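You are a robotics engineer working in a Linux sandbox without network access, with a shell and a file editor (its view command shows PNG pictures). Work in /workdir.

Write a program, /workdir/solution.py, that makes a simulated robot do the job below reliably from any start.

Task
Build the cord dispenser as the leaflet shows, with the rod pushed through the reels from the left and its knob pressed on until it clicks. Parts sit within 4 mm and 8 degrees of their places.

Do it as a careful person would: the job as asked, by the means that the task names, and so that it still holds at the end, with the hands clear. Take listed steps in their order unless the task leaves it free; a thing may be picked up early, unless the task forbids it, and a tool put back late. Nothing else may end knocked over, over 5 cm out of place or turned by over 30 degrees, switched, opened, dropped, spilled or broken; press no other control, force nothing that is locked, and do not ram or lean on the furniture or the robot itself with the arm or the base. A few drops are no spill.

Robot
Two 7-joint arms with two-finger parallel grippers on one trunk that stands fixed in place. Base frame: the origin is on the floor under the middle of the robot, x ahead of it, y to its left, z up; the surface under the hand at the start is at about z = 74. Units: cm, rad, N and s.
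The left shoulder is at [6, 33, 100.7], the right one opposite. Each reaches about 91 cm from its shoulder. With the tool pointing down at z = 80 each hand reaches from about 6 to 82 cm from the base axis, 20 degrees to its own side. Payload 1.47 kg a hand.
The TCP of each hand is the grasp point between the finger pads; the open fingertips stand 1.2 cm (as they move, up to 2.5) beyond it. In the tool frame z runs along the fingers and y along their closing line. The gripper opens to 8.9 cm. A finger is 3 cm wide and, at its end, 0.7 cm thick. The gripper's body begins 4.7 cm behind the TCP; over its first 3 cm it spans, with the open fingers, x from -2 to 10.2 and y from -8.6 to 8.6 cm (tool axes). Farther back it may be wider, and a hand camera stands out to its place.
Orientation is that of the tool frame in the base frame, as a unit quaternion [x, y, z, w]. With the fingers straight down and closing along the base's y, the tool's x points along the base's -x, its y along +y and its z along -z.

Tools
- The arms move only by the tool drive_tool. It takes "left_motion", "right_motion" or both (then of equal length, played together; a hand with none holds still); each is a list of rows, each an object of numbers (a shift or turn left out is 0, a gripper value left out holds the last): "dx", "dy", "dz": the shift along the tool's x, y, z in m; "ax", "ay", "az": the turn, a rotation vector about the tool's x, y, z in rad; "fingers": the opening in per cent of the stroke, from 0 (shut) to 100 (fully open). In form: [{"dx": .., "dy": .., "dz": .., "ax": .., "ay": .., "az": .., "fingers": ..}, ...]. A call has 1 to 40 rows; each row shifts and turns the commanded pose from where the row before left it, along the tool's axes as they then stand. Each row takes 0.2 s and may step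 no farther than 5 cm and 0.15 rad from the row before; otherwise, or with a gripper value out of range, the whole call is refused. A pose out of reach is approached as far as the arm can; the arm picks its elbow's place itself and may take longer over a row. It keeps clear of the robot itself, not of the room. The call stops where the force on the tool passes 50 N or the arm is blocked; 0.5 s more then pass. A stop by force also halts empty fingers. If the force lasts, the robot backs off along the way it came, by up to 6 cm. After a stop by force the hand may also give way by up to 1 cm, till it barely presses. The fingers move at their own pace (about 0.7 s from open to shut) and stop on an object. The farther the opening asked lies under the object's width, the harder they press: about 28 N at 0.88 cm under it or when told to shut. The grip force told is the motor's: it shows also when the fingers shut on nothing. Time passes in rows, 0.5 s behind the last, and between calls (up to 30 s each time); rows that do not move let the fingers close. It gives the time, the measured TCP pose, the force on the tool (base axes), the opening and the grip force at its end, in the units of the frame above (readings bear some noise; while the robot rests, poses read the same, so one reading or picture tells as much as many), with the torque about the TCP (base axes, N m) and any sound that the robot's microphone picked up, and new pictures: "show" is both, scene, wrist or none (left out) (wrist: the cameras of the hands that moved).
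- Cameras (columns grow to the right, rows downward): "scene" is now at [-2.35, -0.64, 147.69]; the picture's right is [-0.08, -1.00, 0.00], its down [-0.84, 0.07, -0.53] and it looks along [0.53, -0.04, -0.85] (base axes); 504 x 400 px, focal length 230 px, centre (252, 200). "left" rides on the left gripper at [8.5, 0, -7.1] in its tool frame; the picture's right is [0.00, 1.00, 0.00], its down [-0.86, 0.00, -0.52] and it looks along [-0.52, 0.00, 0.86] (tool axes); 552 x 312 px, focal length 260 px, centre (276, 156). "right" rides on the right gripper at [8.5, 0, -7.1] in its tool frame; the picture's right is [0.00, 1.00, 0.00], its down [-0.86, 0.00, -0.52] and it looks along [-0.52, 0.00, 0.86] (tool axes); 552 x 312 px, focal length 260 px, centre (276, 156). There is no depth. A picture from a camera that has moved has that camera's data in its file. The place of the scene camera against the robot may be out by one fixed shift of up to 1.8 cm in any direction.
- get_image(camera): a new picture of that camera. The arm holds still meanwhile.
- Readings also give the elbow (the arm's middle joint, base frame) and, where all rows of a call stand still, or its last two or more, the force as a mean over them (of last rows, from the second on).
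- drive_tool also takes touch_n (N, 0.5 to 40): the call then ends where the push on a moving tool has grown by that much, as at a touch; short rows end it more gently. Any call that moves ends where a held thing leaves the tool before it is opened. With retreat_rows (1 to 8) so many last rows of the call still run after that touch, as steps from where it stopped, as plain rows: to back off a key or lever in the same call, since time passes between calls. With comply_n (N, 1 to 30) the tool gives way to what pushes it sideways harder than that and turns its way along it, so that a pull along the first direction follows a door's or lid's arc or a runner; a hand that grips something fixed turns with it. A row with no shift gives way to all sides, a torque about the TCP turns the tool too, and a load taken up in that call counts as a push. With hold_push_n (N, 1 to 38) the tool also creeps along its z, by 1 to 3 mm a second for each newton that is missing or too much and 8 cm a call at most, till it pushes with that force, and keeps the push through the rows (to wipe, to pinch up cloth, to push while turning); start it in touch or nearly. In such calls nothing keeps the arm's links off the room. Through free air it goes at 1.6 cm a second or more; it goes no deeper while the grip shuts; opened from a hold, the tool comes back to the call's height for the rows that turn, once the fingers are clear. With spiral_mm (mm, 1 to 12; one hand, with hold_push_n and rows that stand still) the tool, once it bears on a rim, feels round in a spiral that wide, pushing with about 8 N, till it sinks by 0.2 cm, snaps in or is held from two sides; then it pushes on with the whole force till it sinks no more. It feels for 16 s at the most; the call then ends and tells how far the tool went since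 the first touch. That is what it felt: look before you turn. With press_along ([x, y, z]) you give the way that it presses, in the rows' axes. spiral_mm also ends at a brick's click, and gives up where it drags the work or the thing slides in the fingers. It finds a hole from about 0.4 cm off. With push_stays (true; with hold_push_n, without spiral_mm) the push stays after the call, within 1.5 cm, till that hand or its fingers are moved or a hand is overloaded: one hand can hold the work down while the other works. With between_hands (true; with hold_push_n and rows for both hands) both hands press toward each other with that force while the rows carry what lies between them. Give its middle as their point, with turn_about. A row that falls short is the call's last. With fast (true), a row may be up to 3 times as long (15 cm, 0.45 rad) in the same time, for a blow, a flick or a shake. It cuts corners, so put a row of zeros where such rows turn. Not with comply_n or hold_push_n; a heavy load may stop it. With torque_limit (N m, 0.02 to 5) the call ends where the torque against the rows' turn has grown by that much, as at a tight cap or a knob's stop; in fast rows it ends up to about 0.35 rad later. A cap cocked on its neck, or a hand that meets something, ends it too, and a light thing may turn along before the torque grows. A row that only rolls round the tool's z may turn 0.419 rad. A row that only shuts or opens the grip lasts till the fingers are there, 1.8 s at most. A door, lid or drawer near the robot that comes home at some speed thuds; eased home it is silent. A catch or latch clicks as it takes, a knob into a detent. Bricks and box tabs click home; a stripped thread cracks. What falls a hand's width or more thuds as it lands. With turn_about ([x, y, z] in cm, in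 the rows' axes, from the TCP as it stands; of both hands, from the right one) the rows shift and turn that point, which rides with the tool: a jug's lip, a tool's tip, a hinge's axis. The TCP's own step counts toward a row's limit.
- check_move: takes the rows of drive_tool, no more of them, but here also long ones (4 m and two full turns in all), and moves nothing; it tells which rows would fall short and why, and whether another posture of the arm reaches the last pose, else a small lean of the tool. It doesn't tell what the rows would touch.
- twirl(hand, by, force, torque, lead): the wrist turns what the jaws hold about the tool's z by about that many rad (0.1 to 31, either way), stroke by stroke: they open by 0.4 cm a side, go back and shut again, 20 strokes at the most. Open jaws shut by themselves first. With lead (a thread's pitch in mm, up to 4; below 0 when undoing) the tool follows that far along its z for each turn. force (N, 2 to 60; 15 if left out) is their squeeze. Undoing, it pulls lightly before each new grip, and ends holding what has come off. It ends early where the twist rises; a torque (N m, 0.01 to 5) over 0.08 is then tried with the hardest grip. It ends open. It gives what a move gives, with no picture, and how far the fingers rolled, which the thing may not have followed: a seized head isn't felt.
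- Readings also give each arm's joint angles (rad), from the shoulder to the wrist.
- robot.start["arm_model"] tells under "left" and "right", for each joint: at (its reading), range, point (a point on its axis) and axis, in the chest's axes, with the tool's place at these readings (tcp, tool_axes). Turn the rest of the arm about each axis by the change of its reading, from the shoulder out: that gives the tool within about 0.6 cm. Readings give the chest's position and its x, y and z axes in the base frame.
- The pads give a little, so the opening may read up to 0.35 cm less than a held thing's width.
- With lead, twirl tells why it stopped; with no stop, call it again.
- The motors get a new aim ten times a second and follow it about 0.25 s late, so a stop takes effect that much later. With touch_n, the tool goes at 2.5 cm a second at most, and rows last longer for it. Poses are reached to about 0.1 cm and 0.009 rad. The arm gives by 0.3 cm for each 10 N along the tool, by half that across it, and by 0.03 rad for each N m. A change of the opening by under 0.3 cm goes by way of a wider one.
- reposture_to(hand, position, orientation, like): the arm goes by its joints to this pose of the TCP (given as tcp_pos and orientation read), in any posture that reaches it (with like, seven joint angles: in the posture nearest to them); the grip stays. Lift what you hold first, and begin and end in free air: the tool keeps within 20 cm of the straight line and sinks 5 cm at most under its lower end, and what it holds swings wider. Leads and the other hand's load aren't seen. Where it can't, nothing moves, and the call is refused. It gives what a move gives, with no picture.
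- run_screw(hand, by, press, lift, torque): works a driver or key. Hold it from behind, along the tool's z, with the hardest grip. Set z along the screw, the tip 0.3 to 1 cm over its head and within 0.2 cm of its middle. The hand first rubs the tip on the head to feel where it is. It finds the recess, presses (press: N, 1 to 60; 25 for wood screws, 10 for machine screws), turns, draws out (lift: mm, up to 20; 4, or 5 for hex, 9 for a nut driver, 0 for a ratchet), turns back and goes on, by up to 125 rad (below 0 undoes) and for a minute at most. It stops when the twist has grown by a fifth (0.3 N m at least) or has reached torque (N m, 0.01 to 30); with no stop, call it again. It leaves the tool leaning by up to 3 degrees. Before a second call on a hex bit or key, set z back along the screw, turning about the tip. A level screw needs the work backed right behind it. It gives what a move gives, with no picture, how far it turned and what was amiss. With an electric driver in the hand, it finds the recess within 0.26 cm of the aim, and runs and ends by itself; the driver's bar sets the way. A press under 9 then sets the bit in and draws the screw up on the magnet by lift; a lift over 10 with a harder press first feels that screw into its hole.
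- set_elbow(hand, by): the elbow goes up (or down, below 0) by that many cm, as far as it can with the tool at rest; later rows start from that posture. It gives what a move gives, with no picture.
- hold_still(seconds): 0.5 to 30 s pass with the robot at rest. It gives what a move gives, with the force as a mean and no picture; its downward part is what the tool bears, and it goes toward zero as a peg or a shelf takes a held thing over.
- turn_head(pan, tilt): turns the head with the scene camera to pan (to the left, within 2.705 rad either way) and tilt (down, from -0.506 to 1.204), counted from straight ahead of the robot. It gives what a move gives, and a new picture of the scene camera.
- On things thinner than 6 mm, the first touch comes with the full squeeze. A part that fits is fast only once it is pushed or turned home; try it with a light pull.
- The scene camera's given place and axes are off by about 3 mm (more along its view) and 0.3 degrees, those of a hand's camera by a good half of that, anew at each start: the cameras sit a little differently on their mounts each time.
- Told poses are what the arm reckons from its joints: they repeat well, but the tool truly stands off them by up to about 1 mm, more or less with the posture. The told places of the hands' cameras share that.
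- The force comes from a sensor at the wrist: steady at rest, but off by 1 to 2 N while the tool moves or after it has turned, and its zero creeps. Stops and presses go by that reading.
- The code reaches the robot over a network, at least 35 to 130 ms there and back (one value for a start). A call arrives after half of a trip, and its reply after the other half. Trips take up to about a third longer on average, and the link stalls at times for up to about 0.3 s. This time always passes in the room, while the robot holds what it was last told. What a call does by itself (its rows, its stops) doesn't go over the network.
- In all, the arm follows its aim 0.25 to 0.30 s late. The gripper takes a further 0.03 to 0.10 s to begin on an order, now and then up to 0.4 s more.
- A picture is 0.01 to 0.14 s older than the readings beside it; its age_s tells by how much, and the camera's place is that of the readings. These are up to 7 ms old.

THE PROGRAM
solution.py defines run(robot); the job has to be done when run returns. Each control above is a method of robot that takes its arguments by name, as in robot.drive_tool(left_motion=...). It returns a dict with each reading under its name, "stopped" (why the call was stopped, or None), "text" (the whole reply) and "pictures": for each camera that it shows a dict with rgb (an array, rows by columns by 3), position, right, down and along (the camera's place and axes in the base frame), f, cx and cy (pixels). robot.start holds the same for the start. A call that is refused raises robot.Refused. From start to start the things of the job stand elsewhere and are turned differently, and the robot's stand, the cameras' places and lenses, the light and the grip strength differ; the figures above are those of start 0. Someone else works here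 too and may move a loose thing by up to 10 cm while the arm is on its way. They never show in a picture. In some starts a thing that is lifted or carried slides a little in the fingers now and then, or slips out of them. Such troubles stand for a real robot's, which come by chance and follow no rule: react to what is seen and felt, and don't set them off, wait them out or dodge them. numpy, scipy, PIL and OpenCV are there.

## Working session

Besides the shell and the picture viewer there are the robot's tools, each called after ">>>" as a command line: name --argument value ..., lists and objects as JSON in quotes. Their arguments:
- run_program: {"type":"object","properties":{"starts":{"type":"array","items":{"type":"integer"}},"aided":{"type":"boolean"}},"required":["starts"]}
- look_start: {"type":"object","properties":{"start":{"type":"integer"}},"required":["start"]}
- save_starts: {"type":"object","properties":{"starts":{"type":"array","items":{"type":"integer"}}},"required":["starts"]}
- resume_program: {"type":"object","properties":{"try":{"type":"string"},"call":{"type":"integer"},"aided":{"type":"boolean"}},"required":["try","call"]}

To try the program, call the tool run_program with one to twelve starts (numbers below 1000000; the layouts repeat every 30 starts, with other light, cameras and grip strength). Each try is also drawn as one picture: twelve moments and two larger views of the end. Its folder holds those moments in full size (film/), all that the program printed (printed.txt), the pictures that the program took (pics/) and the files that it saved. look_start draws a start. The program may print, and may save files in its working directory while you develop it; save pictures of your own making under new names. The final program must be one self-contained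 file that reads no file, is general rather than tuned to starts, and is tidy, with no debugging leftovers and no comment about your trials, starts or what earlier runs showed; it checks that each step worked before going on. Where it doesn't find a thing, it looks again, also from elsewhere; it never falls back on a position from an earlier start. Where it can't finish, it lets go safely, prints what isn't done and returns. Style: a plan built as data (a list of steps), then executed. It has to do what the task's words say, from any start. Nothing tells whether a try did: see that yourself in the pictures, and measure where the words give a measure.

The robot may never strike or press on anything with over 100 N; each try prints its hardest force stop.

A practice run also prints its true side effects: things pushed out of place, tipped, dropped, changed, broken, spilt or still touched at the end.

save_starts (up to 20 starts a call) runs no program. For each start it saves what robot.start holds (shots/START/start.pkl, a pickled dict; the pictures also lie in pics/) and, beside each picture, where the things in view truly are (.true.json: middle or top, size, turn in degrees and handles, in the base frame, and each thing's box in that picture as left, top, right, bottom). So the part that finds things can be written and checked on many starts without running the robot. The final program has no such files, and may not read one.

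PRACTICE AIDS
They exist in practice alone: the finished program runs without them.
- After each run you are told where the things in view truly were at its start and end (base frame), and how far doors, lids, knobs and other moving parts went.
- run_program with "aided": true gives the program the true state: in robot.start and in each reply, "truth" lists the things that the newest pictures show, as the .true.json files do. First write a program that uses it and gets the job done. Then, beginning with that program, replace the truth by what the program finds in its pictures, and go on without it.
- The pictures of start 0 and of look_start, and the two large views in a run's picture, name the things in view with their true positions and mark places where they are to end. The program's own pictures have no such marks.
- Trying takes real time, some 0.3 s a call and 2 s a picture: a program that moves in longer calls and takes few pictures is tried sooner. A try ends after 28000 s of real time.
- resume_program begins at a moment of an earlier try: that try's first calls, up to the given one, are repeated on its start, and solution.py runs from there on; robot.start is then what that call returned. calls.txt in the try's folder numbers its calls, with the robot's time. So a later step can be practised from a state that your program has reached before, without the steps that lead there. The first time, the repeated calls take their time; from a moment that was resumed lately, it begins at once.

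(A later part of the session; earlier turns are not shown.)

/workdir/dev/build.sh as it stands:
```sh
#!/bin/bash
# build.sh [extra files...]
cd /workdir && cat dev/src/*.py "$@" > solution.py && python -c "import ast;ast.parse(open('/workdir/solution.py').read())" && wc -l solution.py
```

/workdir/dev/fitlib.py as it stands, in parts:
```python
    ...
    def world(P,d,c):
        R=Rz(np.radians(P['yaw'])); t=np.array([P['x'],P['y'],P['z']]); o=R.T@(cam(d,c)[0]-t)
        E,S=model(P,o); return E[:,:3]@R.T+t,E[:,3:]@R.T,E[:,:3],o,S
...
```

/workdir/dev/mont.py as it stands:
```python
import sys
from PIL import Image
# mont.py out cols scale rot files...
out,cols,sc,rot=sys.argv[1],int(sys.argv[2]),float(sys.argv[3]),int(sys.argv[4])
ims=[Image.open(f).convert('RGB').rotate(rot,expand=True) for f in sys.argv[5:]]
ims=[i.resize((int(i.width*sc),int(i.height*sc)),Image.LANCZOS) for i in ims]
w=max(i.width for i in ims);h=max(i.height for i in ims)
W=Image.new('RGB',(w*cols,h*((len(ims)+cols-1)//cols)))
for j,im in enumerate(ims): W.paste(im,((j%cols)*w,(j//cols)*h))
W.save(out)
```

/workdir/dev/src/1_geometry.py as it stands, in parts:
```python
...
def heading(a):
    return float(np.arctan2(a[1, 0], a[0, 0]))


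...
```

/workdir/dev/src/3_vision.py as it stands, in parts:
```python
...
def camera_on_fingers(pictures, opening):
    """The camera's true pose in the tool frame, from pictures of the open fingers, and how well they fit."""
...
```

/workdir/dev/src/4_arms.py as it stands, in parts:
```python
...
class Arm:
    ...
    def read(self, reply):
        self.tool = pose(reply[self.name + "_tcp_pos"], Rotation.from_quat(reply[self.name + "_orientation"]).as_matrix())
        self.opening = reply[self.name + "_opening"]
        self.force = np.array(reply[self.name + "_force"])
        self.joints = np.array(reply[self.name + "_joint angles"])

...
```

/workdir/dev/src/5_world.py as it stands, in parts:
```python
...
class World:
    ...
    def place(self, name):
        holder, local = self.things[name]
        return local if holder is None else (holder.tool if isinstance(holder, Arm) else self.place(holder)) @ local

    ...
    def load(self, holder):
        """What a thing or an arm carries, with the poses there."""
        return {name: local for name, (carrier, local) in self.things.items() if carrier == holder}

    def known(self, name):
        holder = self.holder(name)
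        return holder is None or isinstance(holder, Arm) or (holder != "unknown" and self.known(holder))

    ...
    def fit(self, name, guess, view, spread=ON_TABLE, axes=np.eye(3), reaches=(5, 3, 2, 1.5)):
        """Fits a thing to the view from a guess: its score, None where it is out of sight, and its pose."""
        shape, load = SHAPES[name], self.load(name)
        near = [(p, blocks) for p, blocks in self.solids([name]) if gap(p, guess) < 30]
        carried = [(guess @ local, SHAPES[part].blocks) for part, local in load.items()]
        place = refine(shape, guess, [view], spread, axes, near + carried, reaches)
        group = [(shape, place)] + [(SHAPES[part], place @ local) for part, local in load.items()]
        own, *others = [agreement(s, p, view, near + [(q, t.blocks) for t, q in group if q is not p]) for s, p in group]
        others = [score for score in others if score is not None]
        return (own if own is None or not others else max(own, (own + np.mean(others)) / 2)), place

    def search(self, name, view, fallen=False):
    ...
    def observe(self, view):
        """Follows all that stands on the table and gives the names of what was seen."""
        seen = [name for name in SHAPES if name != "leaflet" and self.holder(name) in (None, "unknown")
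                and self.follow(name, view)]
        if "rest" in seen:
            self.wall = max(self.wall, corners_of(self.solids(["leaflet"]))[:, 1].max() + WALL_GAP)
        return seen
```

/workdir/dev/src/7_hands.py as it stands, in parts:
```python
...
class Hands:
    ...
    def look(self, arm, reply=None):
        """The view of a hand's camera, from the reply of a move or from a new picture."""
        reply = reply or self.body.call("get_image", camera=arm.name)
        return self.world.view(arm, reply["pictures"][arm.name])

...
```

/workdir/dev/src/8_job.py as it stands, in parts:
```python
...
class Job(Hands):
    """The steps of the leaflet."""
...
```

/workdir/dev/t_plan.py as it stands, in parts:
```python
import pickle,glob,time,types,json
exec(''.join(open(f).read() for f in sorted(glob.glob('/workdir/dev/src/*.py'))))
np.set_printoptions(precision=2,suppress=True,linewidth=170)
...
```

```bash
cd /workdir && sed -n '/fetch first/,$p' runs/011_start1/dev.log | cut -c1-230 | head -30; sed -n '/fetch first/,$p' runs/011_start2/dev.log | cut -c1-230 | head -14; python dev/mont.py /tmp/m.jpg 1 1 0 runs/011_start1/ov_010.jpg runs/011_start2/ov_010.jpg
```

```text
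> fetch first divider
> choose_way first divider
  way left->left cpu 0.3
> pick first divider
#22 t55.2 drive l n22 {} p[48.35 26.33 86.81] F[-0.7  0.  -1.2] o7.96 g0.1 q3=-0.48 q7=1.05  
#23 t56.7 repos l n0 {} p[48.4  26.31 86.92] F[-0.4 -0.2 -1. ] o7.96 g0.1 q3=-0.48 q7=1.05  
#24 t57.7 drive l n2 {'show': 'wrist'} p[48.39 26.31 86.92] F[-0.5 -0.3 -0.8] o7.96 g0.1 q3=-0.48 q7=1.05  
  view 10 left
    fit first divider 0.06 moved [ 0.07 -0.06 -0.04] rot [-0.01 -0.01 -2.91] err[ 3.47 -3.12 -0.29]
< pick TROUBLE the first divider is not where it was
< fetch TROUBLE the first divider is not where it was
> recover
> fetch first divider
> choose_way first divider
  way left->left cpu 0.2
> pick first divider
#25 t59.4 drive l n2 {'show': 'wrist'} p[48.3  26.1  86.92] F[-0.5 -0.3 -1.1] o7.96 g0.0 q3=-0.48 q7=1.05  
  view 11 left
    fit first divider 0.07 moved [ 0.11  0.03 -0.  ] rot [-0.   -0.01 -1.11] err[ 3.5  -3.02 -0.27]
< pick TROUBLE the first divider is not where it was
< fetch TROUBLE the first divider is not where it was
> recover
> fetch first divider
> choose_way first divider
  way left->left cpu 0.2
> pick first divider
#26 t61.0 drive l n2 {'show': 'wrist'} p[48.3  26.   86.81] F[-0.2 -0.1 -0.9] o7.96 g0.1 q3=-0.48 q7=1.05  
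  view 12 left
    fit first divider 0.07 moved [ 0.17  0.   -0.02] rot [-0.01 -0.02 -0.23] err[ 3.57 -3.04 -0.26]
< pick TROUBLE the first divider is not where it was
> fetch first divider
> choose_way first divider
  way left->left cpu 0.3
> pick first divider
#21 t59.0 drive l n9 {} p[48.97 26.81 86.68] F[0.1 0.3 0.1] o7.89 g0.1 q3=0.32 q7=-1.89  
#22 t60.1 drive l n2 {'show': 'wrist'} p[49.   26.82 86.68] F[0.1 0.2 0.1] o7.89 g0.1 q3=0.32 q7=-1.89  
  view 10 left
    search knob 0.50 at [53.87 31.94 74.  ] err[-8.03 65.34 -0.  ]
    fit first divider 0.06 moved [ 0.27 -0.06 -0.02] rot [-0.01 -0.01 -0.07] err[ 4.28 -2.14 -0.21]
< pick TROUBLE the first divider is not where it was
< fetch TROUBLE the first divider is not where it was
> recover
> fetch first divider
> choose_way first divider
```

View /tmp/m.jpg

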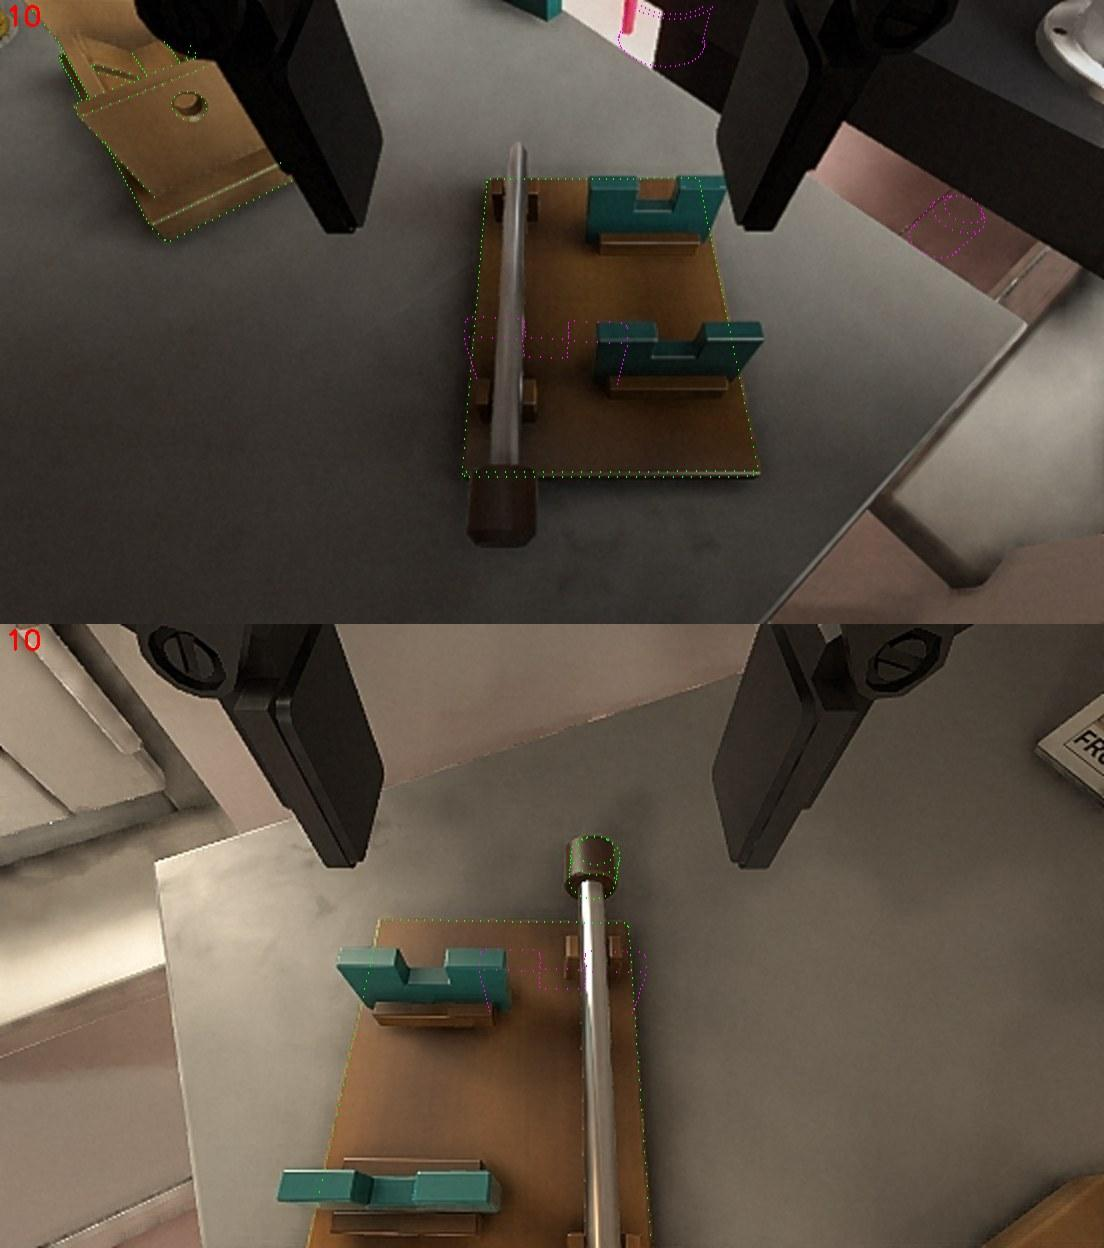

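```bash
cd /workdir && python - <<'E'
def sub(f, a, b, n=1):
    s = open(f).read(); assert s.count(a) >= 1, (f, a); open(f, 'w').write(s.replace(a, b, n))
sub('dev/src/5_world.py', """        return (own if own is None or not others else max(own, (own + np.mean(others)) / 2)), place
""", """        if own is None or not others:
            return own, place
        support = np.mean(others) - own
        return own + support * (0.5 if support > 0 else 0.1), place
""")
E
cat > dev/sub.py <<'E'
def sub(f, a, b, n=1):
    f = f if '/' in f else [x for x in __import__('glob').glob('/workdir/dev/src/*.py') if f in x][0]
    s = open(f).read(); assert s.count(a) >= 1, (f, a); assert n != 1 or s.count(a) == 1, ('many', f, a); open(f, 'w').write(s.replace(a, b))
E
dev/build.sh; cat dev/t_plan.py; cat > dev/t_start.py <<'E'
import sys, pickle, json, numpy as np, types
sys.path.insert(0, '/workdir')
src = ''.join(open(f).read() for f in sorted(__import__('glob').glob('/workdir/dev/src/*.py'))); exec(src)
np.set_printoptions(precision=2, suppress=True, linewidth=200)
for s in map(int, sys.argv[1:]):
    st = pickle.load(open(f'/workdir/shots/{s}/start.pkl', 'rb'))
    robot = types.SimpleNamespace(start=st); job = Job(robot)
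    tr = {t['name']: t for c in ('scene','left','right') for t in (lambda j: j['things'] if isinstance(j, dict) else j)(json.load(open(f'/workdir/shots/{s}/pics/000_{c}.true.json')))}
    for arm in job.body.arms:
        arm.mount = camera_on_fingers([st["pictures"][arm.name]], arm.opening)[0]
        job.world.observe(job.look(arm, st))
    w = job.world
    print(s, 'rest', (w.place('rest')[:2,3].round(1), round(np.degrees(heading(w.place('rest'))))) if w.known('rest') else None, tr['parts rest']['centre'][:2], {k: v for k, v in tr['parts rest'].items() if 'turn' in k or 'yaw' in k})
E
export OMP_NUM_THREADS=1 OPENBLAS_NUM_THREADS=1; ls shots/0 shots/0/pics; (python dev/t_start.py $(seq 0 14) > /tmp/a.txt 2>&1 &) ; python dev/t_start.py $(seq 15 29) > /tmp/b.txt 2>&1; sleep 5; cat /tmp/a.txt /tmp/b.txt
```

```text
1358 solution.py
import pickle,glob,time,types,json
exec(''.join(open(f).read() for f in sorted(glob.glob('/workdir/dev/src/*.py'))))
np.set_printoptions(precision=2,suppress=True,linewidth=170)
NM={'leaflet':'leaflet','base':'dispenser base','red reel':'red cord reel','yellow reel':'yellow cord reel','blue reel':'blue cord reel','yellow case':'yellow sample case','green case':'green sample case','comb':'cord comb','rest':'parts rest','knob':'rod knob'}
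import sys
for i in map(int,sys.argv[1:]):
    s=pickle.load(open(f'/workdir/shots/{i}/start.pkl','rb')); t0=time.time()
    T={t['name']:t for f in glob.glob(f'/workdir/shots/{i}/pics/*.true.json') for t in json.load(open(f))['things']}
    j=Job(types.SimpleNamespace(start=s)); w=j.world
    for n,tn in NM.items():
        if tn in T:
            w.put(n,shift(*T[tn]['centre'][:2],74)@turn(Z,np.radians(T[tn]['yaw']))@(SHAPES[n].stances or [[UPRIGHT]])[0][0])
            if n=='rest': w.wall=max(w.wall,corners_of(w.solids(['leaflet']))[:,1].max()+WALL_GAP)
    if 'leaflet' not in T: w.put('leaflet',find_leaflet([w.view(a,s['pictures'][a.name]) for a in j.body.arms],w.solids()))
    out=f'{i} wall {w.wall:.0f}'
    try:
        spot=j.base_spot(); out+=f" base d{spot[:2,3]-w.place('base')[:2,3]} {np.degrees(heading(spot)):.0f}"
    except Trouble as e: print(out,e); continue
    for n in PARTS:
        try:
            way=j.choose_way(n,spot@shift(-8 if n=='rod' else 0)); out+=f' | {n[:5]} {way.picker.name[0]}{way.fitter.name[0]}'
            if way.picker is not way.fitter: out+=str(j.meeting_place(n,way)[:3,3].astype(int))
        except Trouble as e: out+=f' | {n[:5]} FAIL {str(e)[9:20]}'
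        w.put(n,spot@PARTS[n].seat,None if n=='base' else 'base')
    print(out,f'{time.time()-t0:.0f}s',flush=True)
shots/0:
pics
start.pkl

shots/0/pics:
000_left.json
000_left.png
000_left.true.json
000_right.json
000_right.png
000_right.true.json
000_scene.json
000_scene.png
000_scene.true.json
0 rest (array([44.1, 21.8]), -93) [44.2, 21.8] {'yaw': -93.0}
1 rest (array([44.8, 24.8]), -129) [44.5, 24.9] {'yaw': -129.0}
2 rest (array([45.7, 24.7]), -117) [45.6, 24.6] {'yaw': -117.0}
3 rest None [41.4, 20.1] {'yaw': -88.0}
4 rest (array([42.4, 23.8]), -107) [42.3, 23.8] {'yaw': -106.0}
5 rest (array([45. , 21.8]), -121) [45.2, 21.8] {'yaw': -121.0}
6 rest (array([41.8, 34.4]), -121) [41.7, 34.4] {'yaw': -121.0}
7 rest (array([55.4, 24.1]), -73) [55.3, 24.1] {'yaw': -73.0}
8 rest (array([57.7, 24.1]), -111) [57.6, 24.2] {'yaw': -111.0}
9 rest (array([59.1, 25.8]), -74) [59.1, 25.7] {'yaw': -74.0}
10 rest None [33.7, 25.3] {'yaw': -62.0}
11 rest (array([51.1, 24.6]), -91) [50.7, 24.4] {'yaw': -91.0}
12 rest (array([37.9, 20.3]), -91) [37.9, 20.2] {'yaw': -91.0}
13 rest (array([43.1, 24.5]), -86) [43.0, 24.5] {'yaw': -85.0}
14 rest (array([40.6,  4.5]), -89) [49.8, 26.7] {'yaw': -92.0}
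15 rest (array([60.2, 26.1]), -84) [60.3, 26.3] {'yaw': -84.0}
16 rest None [42.8, 26.2] {'yaw': -76.0}
17 rest (array([39.7, 27.7]), -80) [39.7, 27.8] {'yaw': -80.0}
18 rest None [37.6, 29.1] {'yaw': -69.0}
19 rest (array([47.9, 20.2]), -121) [47.5, 20.5] {'yaw': -121.0}
20 rest (array([42. , 35.6]), -87) [42.0, 35.6] {'yaw': -87.0}
21 rest (array([56.3, 25.6]), -106) [55.8, 25.4] {'yaw': -106.0}
22 rest (array([51.6, 22.7]), -86) [51.6, 23.1] {'yaw': -88.0}
23 rest (array([47.4, 24.9]), -85) [47.3, 24.6] {'yaw': -85.0}
24 rest (array([57.9, 33. ]), -61) [58.1, 33.1] {'yaw': -62.0}
25 rest (array([51.9, 25.7]), -70) [51.8, 25.7] {'yaw': -70.0}
26 rest (array([38.8, 21.7]), -112) [38.8, 21.6] {'yaw': -113.0}
27 rest None [41.3, 31.1] {'yaw': -97.0}
28 rest None [32.0, 24.3] {'yaw': -79.0}
29 rest None [35.2, 23.3] {'yaw': -100.0}
```

```bash
cd /workdir && python - <<'E'
exec(open('dev/sub.py').read())
sub('5_world', """        if own is None or not others:
            return own, place
        support = np.mean(others) - own
        return own + support * (0.5 if support > 0 else 0.1), place
""", """        return (own if own is None or not others else 0.6 * own + 0.4 * np.mean(others)), place
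""")
E
export OMP_NUM_THREADS=1 OPENBLAS_NUM_THREADS=1; (python dev/t_start.py $(seq 0 14) > /tmp/a.txt 2>&1 &) ; python dev/t_start.py $(seq 15 29) > /tmp/b.txt 2>&1; sleep 5; cat /tmp/a.txt /tmp/b.txt | cut -c1-70; dev/build.sh dev/hooks.py
```

```text
0 rest (array([44.1, 21.8]), -93) [44.2, 21.8] {'yaw': -93.0}
1 rest (array([44.8, 24.8]), -129) [44.5, 24.9] {'yaw': -129.0}
2 rest (array([45.7, 24.7]), -117) [45.6, 24.6] {'yaw': -117.0}
3 rest None [41.4, 20.1] {'yaw': -88.0}
4 rest (array([42.4, 23.8]), -107) [42.3, 23.8] {'yaw': -106.0}
5 rest (array([45. , 21.8]), -121) [45.2, 21.8] {'yaw': -121.0}
6 rest (array([41.8, 34.4]), -121) [41.7, 34.4] {'yaw': -121.0}
7 rest (array([55.4, 24.1]), -73) [55.3, 24.1] {'yaw': -73.0}
8 rest (array([57.7, 24.1]), -111) [57.6, 24.2] {'yaw': -111.0}
9 rest None [59.1, 25.7] {'yaw': -74.0}
10 rest None [33.7, 25.3] {'yaw': -62.0}
11 rest (array([51.1, 24.6]), -91) [50.7, 24.4] {'yaw': -91.0}
12 rest (array([37.9, 20.3]), -91) [37.9, 20.2] {'yaw': -91.0}
13 rest (array([43.1, 24.5]), -86) [43.0, 24.5] {'yaw': -85.0}
14 rest None [49.8, 26.7] {'yaw': -92.0}
15 rest (array([60.2, 26.1]), -84) [60.3, 26.3] {'yaw': -84.0}
16 rest None [42.8, 26.2] {'yaw': -76.0}
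17 rest (array([39.7, 27.7]), -80) [39.7, 27.8] {'yaw': -80.0}
18 rest None [37.6, 29.1] {'yaw': -69.0}
19 rest (array([47.9, 20.2]), -121) [47.5, 20.5] {'yaw': -121.0}
20 rest (array([42. , 35.6]), -87) [42.0, 35.6] {'yaw': -87.0}
21 rest (array([56.3, 25.6]), -106) [55.8, 25.4] {'yaw': -106.0}
22 rest (array([51.6, 22.7]), -86) [51.6, 23.1] {'yaw': -88.0}
23 rest (array([47.4, 24.9]), -85) [47.3, 24.6] {'yaw': -85.0}
24 rest (array([57.9, 33. ]), -61) [58.1, 33.1] {'yaw': -62.0}
25 rest (array([51.9, 25.7]), -70) [51.8, 25.7] {'yaw': -70.0}
26 rest (array([38.8, 21.7]), -112) [38.8, 21.6] {'yaw': -113.0}
27 rest None [41.3, 31.1] {'yaw': -97.0}
28 rest None [32.0, 24.3] {'yaw': -79.0}
29 rest None [35.2, 23.3] {'yaw': -100.0}
1453 solution.py
```

>>> run_program --starts '[1,2]' --aided true

```text
start 1: the program ran to its end; ended at 101 s after 49 calls; force stops 0; side effects: divider is still touched; picture: runs/012_start1/film.png
truly, at the start (base frame, cm): dispenser base middle [52.8, 0.4, 77.1], turned -48.0 degrees; divider middle [44.9, 29.1, 76.6], turned -129.0 degrees; divider middle [40.5, 23.6, 76.6], turned -129.0 degrees; red cord reel middle [37.9, -18.6, 75.5], turned 32.0 degrees; yellow cord reel middle [62.8, -17.0, 75.5], turned -77.0 degrees; blue cord reel middle [53.4, -18.5, 75.5], turned 63.0 degrees; reel rod middle [48.1, 23.5, 76.7], turned -39.0 degrees; cord comb middle [32.7, -1.7, 75.5], turned -79.0 degrees; rod knob middle [63.6, -24.4, 75.1], turned 42.0 degrees; parts rest middle [44.5, 24.9, 75.4], turned -129.0 degrees; yellow sample case middle [50.0, -42.5, 74.8], turned -6.0 degrees
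truly, at the end (base frame, cm): dispenser base middle [52.7, 0.5, 77.1], turned -90.0 degrees; divider middle [44.9, 29.1, 76.6], turned -129.0 degrees; divider middle [53.8, -2.3, 79.1], turned -88.0 degrees; red cord reel middle [37.9, -18.6, 75.5], turned 32.0 degrees; yellow cord reel middle [62.8, -17.0, 75.5], turned -77.0 degrees; blue cord reel middle [53.4, -18.5, 75.5], turned 63.0 degrees; reel rod middle [48.1, 23.5, 76.7], turned -39.0 degrees; cord comb middle [32.7, -1.7, 75.5], turned -79.0 degrees; rod knob middle [63.6, -24.4, 75.1], turned 42.0 degrees; leaflet middle [83.6, 2.5, 87.3], turned -85.0 degrees; parts rest middle [44.5, 24.9, 75.4], turned -129.0 degrees; yellow sample case middle [50.0, -42.5, 74.8], turned -6.0 degrees; brown mailer left inner wall middle [48.7, -53.6, 74.1], turned to 0.0 degrees (shut 90.0, open 0.0); brown mailer left wall top middle [48.7, -57.0, 74.1], turned to 0.0 degrees (shut 90.0, open 0.0); brown mailer left front ear middle [40.3, -61.6, 74.1], turned to -0.0 degrees (shut 90.0, open 0.0); brown mailer left outer wall middle [48.7, -60.5, 74.1], turned to -0.0 degrees (shut 90.0, open 0.0)
truly, parts that move: brown mailer left inner wall turns from 90 (shut) to 0 (open) degrees: 0 at the start, 0 to 0 on the way, 0 at the end; brown mailer left wall top turns from 90 (shut) to 0 (open) degrees: 0 at the start, 0 to 0 on the way, 0 at the end; brown mailer left front ear turns from 90 (shut) to 0 (open) degrees: -0 at the start, -0 to -0 on the way, -0 at the end; brown mailer left outer wall turns from 90 (shut) to 0 (open) degrees: -0 at the start, -0 to -0 on the way, -0 at the end
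first divider in its slot: the first divider has slipped
first divider in its slot: the first divider has slipped
first divider in its slot: the first divider has slipped
first divider in its slot: the first divider has slipped
Not done: first divider in its slot
calls 49 views 26 real 102 cpu 11

start 2: the program ran to its end; ended at 104 s after 47 calls; force stops 0; side effects: divider is still touched; picture: runs/012_start2/film.png
truly, at the start (base frame, cm): dispenser base middle [57.0, 4.6, 77.1], turned 25.0 degrees; divider middle [45.2, 28.8, 76.6], turned -117.0 degrees; divider middle [42.0, 22.5, 76.6], turned -117.0 degrees; red cord reel middle [44.3, -25.6, 75.5], turned -117.0 degrees; yellow cord reel middle [68.6, -18.3, 75.5], turned -126.0 degrees; blue cord reel middle [46.4, -8.9, 75.5], turned 81.0 degrees; reel rod middle [49.4, 23.9, 76.7], turned -27.0 degrees; cord comb middle [59.6, -14.9, 75.5], turned -70.0 degrees; rod knob middle [61.9, -33.4, 75.1], turned -180.0 degrees; parts rest middle [45.6, 24.6, 75.4], turned -117.0 degrees; yellow sample case middle [55.0, -37.5, 74.8], turned -6.0 degrees; brown mailer left inner wall middle [53.7, -48.6, 74.1], turned to 0.0 degrees (shut 90.0, open 0.0)
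truly, at the end (base frame, cm): dispenser base middle [56.9, 4.6, 77.1], turned -90.0 degrees; divider middle [45.2, 28.8, 76.6], turned -117.0 degrees; divider middle [58.0, 2.3, 79.1], turned -90.0 degrees; red cord reel middle [44.3, -25.6, 75.5], turned -117.0 degrees; yellow cord reel middle [68.6, -18.3, 75.5], turned -126.0 degrees; blue cord reel middle [46.4, -8.9, 75.5], turned 81.0 degrees; reel rod middle [49.4, 23.9, 76.7], turned -27.0 degrees; cord comb middle [59.6, -14.9, 75.5], turned -70.0 degrees; rod knob middle [61.9, -33.4, 75.1], turned -180.0 degrees; parts rest middle [45.6, 24.6, 75.4], turned -117.0 degrees; leaflet middle [87.6, 6.8, 87.3], turned -97.0 degrees; yellow sample case middle [55.0, -37.5, 74.8], turned -6.0 degrees; brown mailer left front ear middle [45.3, -56.6, 74.1], turned to -0.0 degrees (shut 90.0, open 0.0); brown mailer left outer wall middle [53.7, -55.5, 74.1], turned to -0.0 degrees (shut 90.0, open 0.0); green sample case middle [67.0, -44.5, 74.8], turned 5.0 degrees
truly, parts that move: brown mailer left inner wall turns from 90 (shut) to 0 (open) degrees: 0 at the start, 0 to 0 on the way, 0 at the end; brown mailer left wall top turns from 90 (shut) to 0 (open) degrees: 0 at the start, 0 to 0 on the way, 0 at the end; brown mailer left outer wall turns from 90 (shut) to 0 (open) degrees: -0 at the start, -0 to -0 on the way, -0 at the end; brown mailer left front ear turns from 90 (shut) to 0 (open) degrees: -0 at the start, -0 to -0 on the way, -0 at the end
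first divider in its slot: the first divider does not go down
first divider in its slot: the first divider does not go down
first divider in its slot: the first divider does not go down
first divider in its slot: the first divider does not go down
Not done: first divider in its slot
calls 47 views 25 real 105 cpu 10
```

```bash
cd /workdir && sed -n '/fetch first/,$p' runs/012_start1/dev.log | cut -c1-210 | head -52; sed -n '/line_up/,$p' runs/012_start2/dev.log | cut -c1-210 | head -50
```

```text
> fetch first divider
> choose_way first divider
  way left->left cpu 0.1
> pick first divider
#22 t52.0 drive l n9 {} p[40.54 23.74 86.82] F[1.  0.3 0.8] o7.96 g0.1 q3=-0.19 q7=-1.95  
#23 t53.0 drive l n2 {'show': 'wrist'} p[40.56 23.74 86.82] F[0.7 0.3 0.7] o7.96 g0.1 q3=-0.18 q7=-1.95  
  view 10 left
    fit first divider 0.7 moved [-0.02  0.01  0.04] rot [-0.02 -0.02  0.2 ] err[ 0.18  0.18 -0.32]
#24 t54.1 drive l n1 {} p[40.69 23.88 84.77] F[1.2 0.6 0.6] o7.96 g0.0 q3=-0.19 q7=-1.96  
#25 t57.5 drive l n14 {'touch_n': 5, 'show': 'wrist'} p[40.67 23.84 78.71] F[-0.5 -0.3  0.4] o7.96 g0.1 q3=-0.19 q7=-2.00  
  view 11 left
    fit first divider 0.74 moved [0.   0.02 0.17] rot [ 0.08 -0.1  -0.54] err[ 0.18  0.19 -0.15]
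#26 t59.1 drive l n2 {} p[40.68 23.84 78.72] F[0.  0.1 0. ] o5.71 g25.3 q3=-0.19 q7=-2.01  
#27 t60.7 drive l n5 {'show': 'wrist'} p[40.7  23.84 83.75] F[-0.3  0.4 -0.2] o5.71 g25.7 q3=-0.19 q7=-1.97  
  view 12 left
    held first divider [0.74] first 0.72 tries 55 moved [-0.    0.02 -0.23] from nominal [-0.    0.02 -0.23] rot [ 0.22 -1.68 -0.15] err[ 0.19  0.24 -0.23]
> line_up first divider
#28 t64.1 drive l n11 {} p[53.94 -1.46 87.8 ] F[-0.8 -0.7 -0.5] o5.71 g25.6 q3=-0.07 q7=-1.00  
#29 t65.1 drive l n2 {'show': 'wrist'} p[53.91 -1.4  85.04] F[-0.8 -0.5 -0.7] o5.71 g25.6 q3=-0.06 q7=-1.00  
  view 13 left
    held first divider [0.73] first 0.71 tries 55 moved [-0.37 -0.03  0.36] from nominal [-0.37 -0.01  0.13] rot [ 0.63  2.62 -0.07] err[ 0.11  0.59 -0.61]
    fit base 0.8 moved [ 0.03 -0.02  0.04] rot [-0.06  0.03  0.  ] err[0.1  0.1  0.11]
    offset first divider [-0.29 -0.05  4.96] rot [ 0.28 -4.47 -0.31]
#30 t67.7 drive l n7 {'touch_n': 5, 'show': 'wrist'} p[53.92 -2.03 82.45] F[-0.9  0.  -0.1] o5.71 g25.3 q3=-0.07 q7=-0.94  
  view 14 left
    held first divider [0.45] first 0.43 tries 55 moved [-0.08 -0.02  0.09] from nominal [-0.45 -0.03  0.22] rot [0.74 3.35 0.14] err[ 0.02  0.72 -0.66]
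    fit base 0.83 moved [-0.03  0.01 -0.02] rot [0.07 0.02 0.08] err[0.06 0.1  0.1 ]
    offset first divider [-0.03  0.    2.33] rot [ 0.25 -1.22 -0.46]
#31 t69.3 drive l n2 {'touch_n': 5, 'show': 'wrist'} p[53.98 -2.13 82.53] F[ 0.4  0.4 -0.1] o5.71 g26.0 q3=-0.08 q7=-0.93  
  view 15 left
    held first divider [0.44] first 0.43 tries 55 moved [ 0.08 -0.02 -0.09] from nominal [-0.37 -0.05  0.12] rot [1.16 2.73 0.43] err[ 0.1   0.69 -0.58]
    fit base 0.83 moved [0.02 0.01 0.  ] rot [0.05 0.02 0.06] err[0.08 0.11 0.1 ]
    offset first divider [0.06 0.06 2.51] rot [ 0.54  0.49 -0.26]
#32 t70.9 drive l n2 {'touch_n': 5, 'show': 'wrist'} p[53.95 -2.03 82.43] F[-0.2 -0.2  0. ] o5.71 g25.8 q3=-0.07 q7=-0.94  
  view 16 left
    held first divider [0.45] first 0.43 tries 55 moved [ 0.01 -0.01 -0.01] from nominal [-0.36 -0.07  0.11] rot [1.39 2.81 0.87] err[ 0.16  0.65 -0.57]
    fit base 0.81 moved [ 0.01  0.   -0.  ] rot [-0.02  0.01 -0.18] err[0.09 0.11 0.1 ]
    offset first divider [0.02 0.01 2.41] rot [ 0.28 -0.21 -0.67]
#33 t72.4 drive l n1 {} p[53.96 -2.01 82.29] F[ 0.2 -0.5 -0.1] o5.71 g25.9 q3=-0.07 q7=-0.93  
#34 t74.2 drive l n11 {'touch_n': 5, 'show': 'wrist'} p[53.92 -2.03 81.24] F[-0.6  0.2  0. ] o5.71 g25.5 q3=-0.07 q7=-0.93 STOP stopped in row 6 (left hand): the force on the tool changed by as much as was aske
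  view 17 left
    held first divider [] first 0.19 tries 55 moved [0. 0. 0.] from nominal [-0.36 -0.07  0.11] rot [1.39 2.81 0.87] err[ 0.12  0.65 -0.56]
> recover
#35 t76.2 drive l n4 {} p[53.99 -1.96 87.99] F[-0.3  0.6  0.4] o5.71 g25.4 q3=-0.07 q7=-0.93  
> fetch first divider
> line_up first divider
#36 t77.3 drive l n2 {'show': 'wrist'} p[54.01 -2.01 85.39] F[-0.3  0.2 -0.2] o5.71 g25.2 q3=-0.06 q7=-0.93  
  view 18 left
    held first divider [0.72] first 0.72 tries 1 moved [-0.01 -0.01  0.  ] from nominal [-0.36 -0.07  0.11] rot [1.92 2.63 1.25] err[ 0.09  0.68 -0.51]
    fit base 0.84 moved [-0.01  0.   -0.01] rot [-0.04  0.03  0.14] err[0.08 0.12 0.09]
    offset first divider [-0.01  0.03  5.38] rot [ 0.12  0.08 -0.54]
#37 t79.7 drive l n8 {'touch_n': 5, 'show': 'wrist'} p[54.02 -1.94 82.41] F[-0.2  0.1  0.2] o5.71 g25.8 q3=-0.06 q7=-0.92  
> line_up first divider
#27 t69.5 drive l n9 {} p[58.1   2.77 87.42] F[-0.5  0.2  0. ] o5.71 g19.6 q3=0.31 q7=-0.93  
#28 t70.6 drive l n2 {'show': 'wrist'} p[58.03  2.75 84.96] F[-0.6  0.  -0.3] o5.71 g19.8 q3=0.30 q7=-0.92  
  view 13 left
    held first divider [0.73] first 0.73 tries 55 moved [-0.05  0.    0.06] from nominal [ 0.1   0.01 -0.39] rot [0.12 1.01 0.15] err[ 0.03  0.22 -0.16]
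    fit base 0.79 moved [ 0.02 -0.04  0.01] rot [-0.16  0.01  0.05] err[0.03 0.03 0.13]
    offset first divider [-0.06 -0.07  5.38] rot [ 0.17 -1.62  0.36]
#29 t73.2 drive l n7 {'touch_n': 5, 'show': 'wrist'} p[58.13  2.6  82.05] F[ 0.3 -0.1  0. ] o5.71 g20.3 q3=0.29 q7=-0.90  
  view 14 left
    held first divider [0.71] first 0.71 tries 1 moved [-0.01  0.01  0.02] from nominal [ 0.08  0.02 -0.37] rot [0.33 1.3  0.31] err[ 0.01  0.25 -0.19]
    fit base 0.81 moved [-0.03  0.04  0.02] rot [ 0.09  0.02 -0.19] err[0.01 0.07 0.15]
    offset first divider [-0.    0.05  2.43] rot [ 0.23 -0.38 -0.26]
#30 t74.2 drive l n1 {} p[58.02  2.59 81.93] F[ 0.3 -0.2 -0.1] o5.71 g19.9 q3=0.29 q7=-0.90  
#31 t76.3 drive l n11 {'touch_n': 5, 'show': 'wrist'} p[58.08  2.58 81.07] F[0.  0.1 0.7] o5.71 g19.6 q3=0.28 q7=-0.89 STOP stopped in row 7 (left hand): the force on the tool changed by as much as was asked; t
  view 15 left
    held first divider [0.43] first 0.41 tries 55 moved [ 0.02 -0.01 -0.05] from nominal [ 0.11  0.   -0.42] rot [-0.28  1.44 -0.1 ] err[-0.02  0.2  -0.13]
    fit base 0.81 moved [ 0.03 -0.01 -0.03] rot [-0.    0.05  0.18] err[0.04 0.06 0.12]
    offset first divider [ 0.05 -0.02  1.52] rot [-0.   -0.68  0.13]
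> recover
#32 t78.3 drive l n4 {} p[58.13  2.51 87.47] F[ 0.5 -0.3 -0.1] o5.71 g19.9 q3=0.30 q7=-0.91  
> fetch first divider
> line_up first divider
#33 t79.4 drive l n2 {'show': 'wrist'} p[58.15  2.56 84.94] F[-0.2  0.1  0. ] o5.71 g19.7 q3=0.29 q7=-0.90  
  view 16 left
    held first divider [0.71] first 0.68 tries 55 moved [-0.04  0.01  0.05] from nominal [ 0.06  0.02 -0.36] rot [0.1  1.37 0.09] err[ 0.02  0.26 -0.21]
    fit base 0.79 moved [-0.02 -0.   -0.02] rot [-0.08  0.   -0.  ] err[0.02 0.06 0.1 ]
    offset first divider [-0.03  0.02  5.36] rot [-0.1   0.45 -0.05]
#34 t82.1 drive l n7 {'touch_n': 5, 'show': 'wrist'} p[58.1   2.49 82.01] F[ 0.1  0.1 -0.1] o5.71 g20.5 q3=0.28 q7=-0.89  
  view 17 left
    held first divider [0.65] first 0.64 tries 55 moved [-0.03 -0.    0.05] from nominal [ 0.03  0.01 -0.31] rot [0.28 1.96 0.3 ] err[-0.03  0.32 -0.29]
    fit base 0.81 moved [-0.01  0.01  0.02] rot [ 0.03  0.03 -0.  ] err[0.01 0.07 0.12]
    offset first divider [ 0.03 -0.01  2.36] rot [ 0.03 -0.26 -0.26]
#35 t83.6 drive l n1 {} p[58.12  2.46 82.05] F[-0.1  0.3 -0.2] o5.71 g19.6 q3=0.28 q7=-0.87  
#36 t85.3 drive l n11 {'touch_n': 5, 'show': 'wrist'} p[58.15  2.43 81.12] F[ 0.4 -0.4  0.5] o5.71 g19.8 q3=0.28 q7=-0.87 STOP stopped in row 6 (left hand): the force on the tool changed by as much as was asked
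  view 18 left
    held first divider [0.4] first 0.39 tries 55 moved [ 0.05 -0.   -0.08] from nominal [ 0.08  0.01 -0.39] rot [-0.    1.65  0.22] err[ 0.02  0.22 -0.2 ]
    fit base 0.84 moved [ 0.01 -0.01  0.01] rot [ 0.03  0.05 -0.02] err[0.03 0.06 0.14]
    offset first divider [0.08 0.01 1.53] rot [-0.27  0.59  0.32]
> recover
#37 t87.4 drive l n4 {} p[58.13  2.48 87.51] F[ 0.1 -0.3 -0.2] o5.71 g19.8 q3=0.30 q7=-0.89  
> fetch first divider
> line_up first divider
#38 t88.5 drive l n2 {'show': 'wrist'} p[58.08  2.64 84.92] F[-0.1 -0.5 -0.1] o5.71 g20.1 q3=0.29 q7=-0.90  
  view 19 left
    held first divider [0.67] first 0.66 tries 55 moved [-0.01  0.    0.01] from nominal [ 0.08  0.02 -0.38] rot [0.28 1.17 0.21] err[-0.05  0.22 -0.21]
    fit base 0.76 moved [-0. -0. -0.] rot [ 0.02 -0.06  0.04] err[0.02 0.05 0.13]
    offset first divider [-0.12 -0.05  5.33] rot [ 0.1   0.57 -0.2 ]
#39 t91.2 drive l n7 {'touch_n': 5, 'show': 'wrist'} p[58.07  2.56 81.92] F[-0.1  0.3  0.1] o5.71 g19.9 q3=0.29 q7=-0.89  
  view 20 left
    held first divider [0.64] first 0.63 tries 55 moved [-0.02 -0.01  0.04] from nominal [ 0.06  0.01 -0.34] rot [0.33 1.61 0.22] err[-0.05  0.25 -0.25]
```

```bash
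cd /workdir && python - <<'E'
import cv2, numpy as np
ims=[]
for f in ['012_start1/ov_011','012_start1/ov_013','012_start1/ov_014','012_start2/ov_012','012_start2/ov_013','012_start2/ov_015']:
    im=cv2.imread(f'runs/{f}.jpg'); ims.append(cv2.resize(im[60:360,340:780],None,fx=1.7,fy=1.7,interpolation=cv2.INTER_CUBIC))
cv2.imwrite('/tmp/m.jpg',np.vstack([np.hstack(ims[i:i+2]) for i in (0,2,4)]))
E
```

```text
(no output)
```

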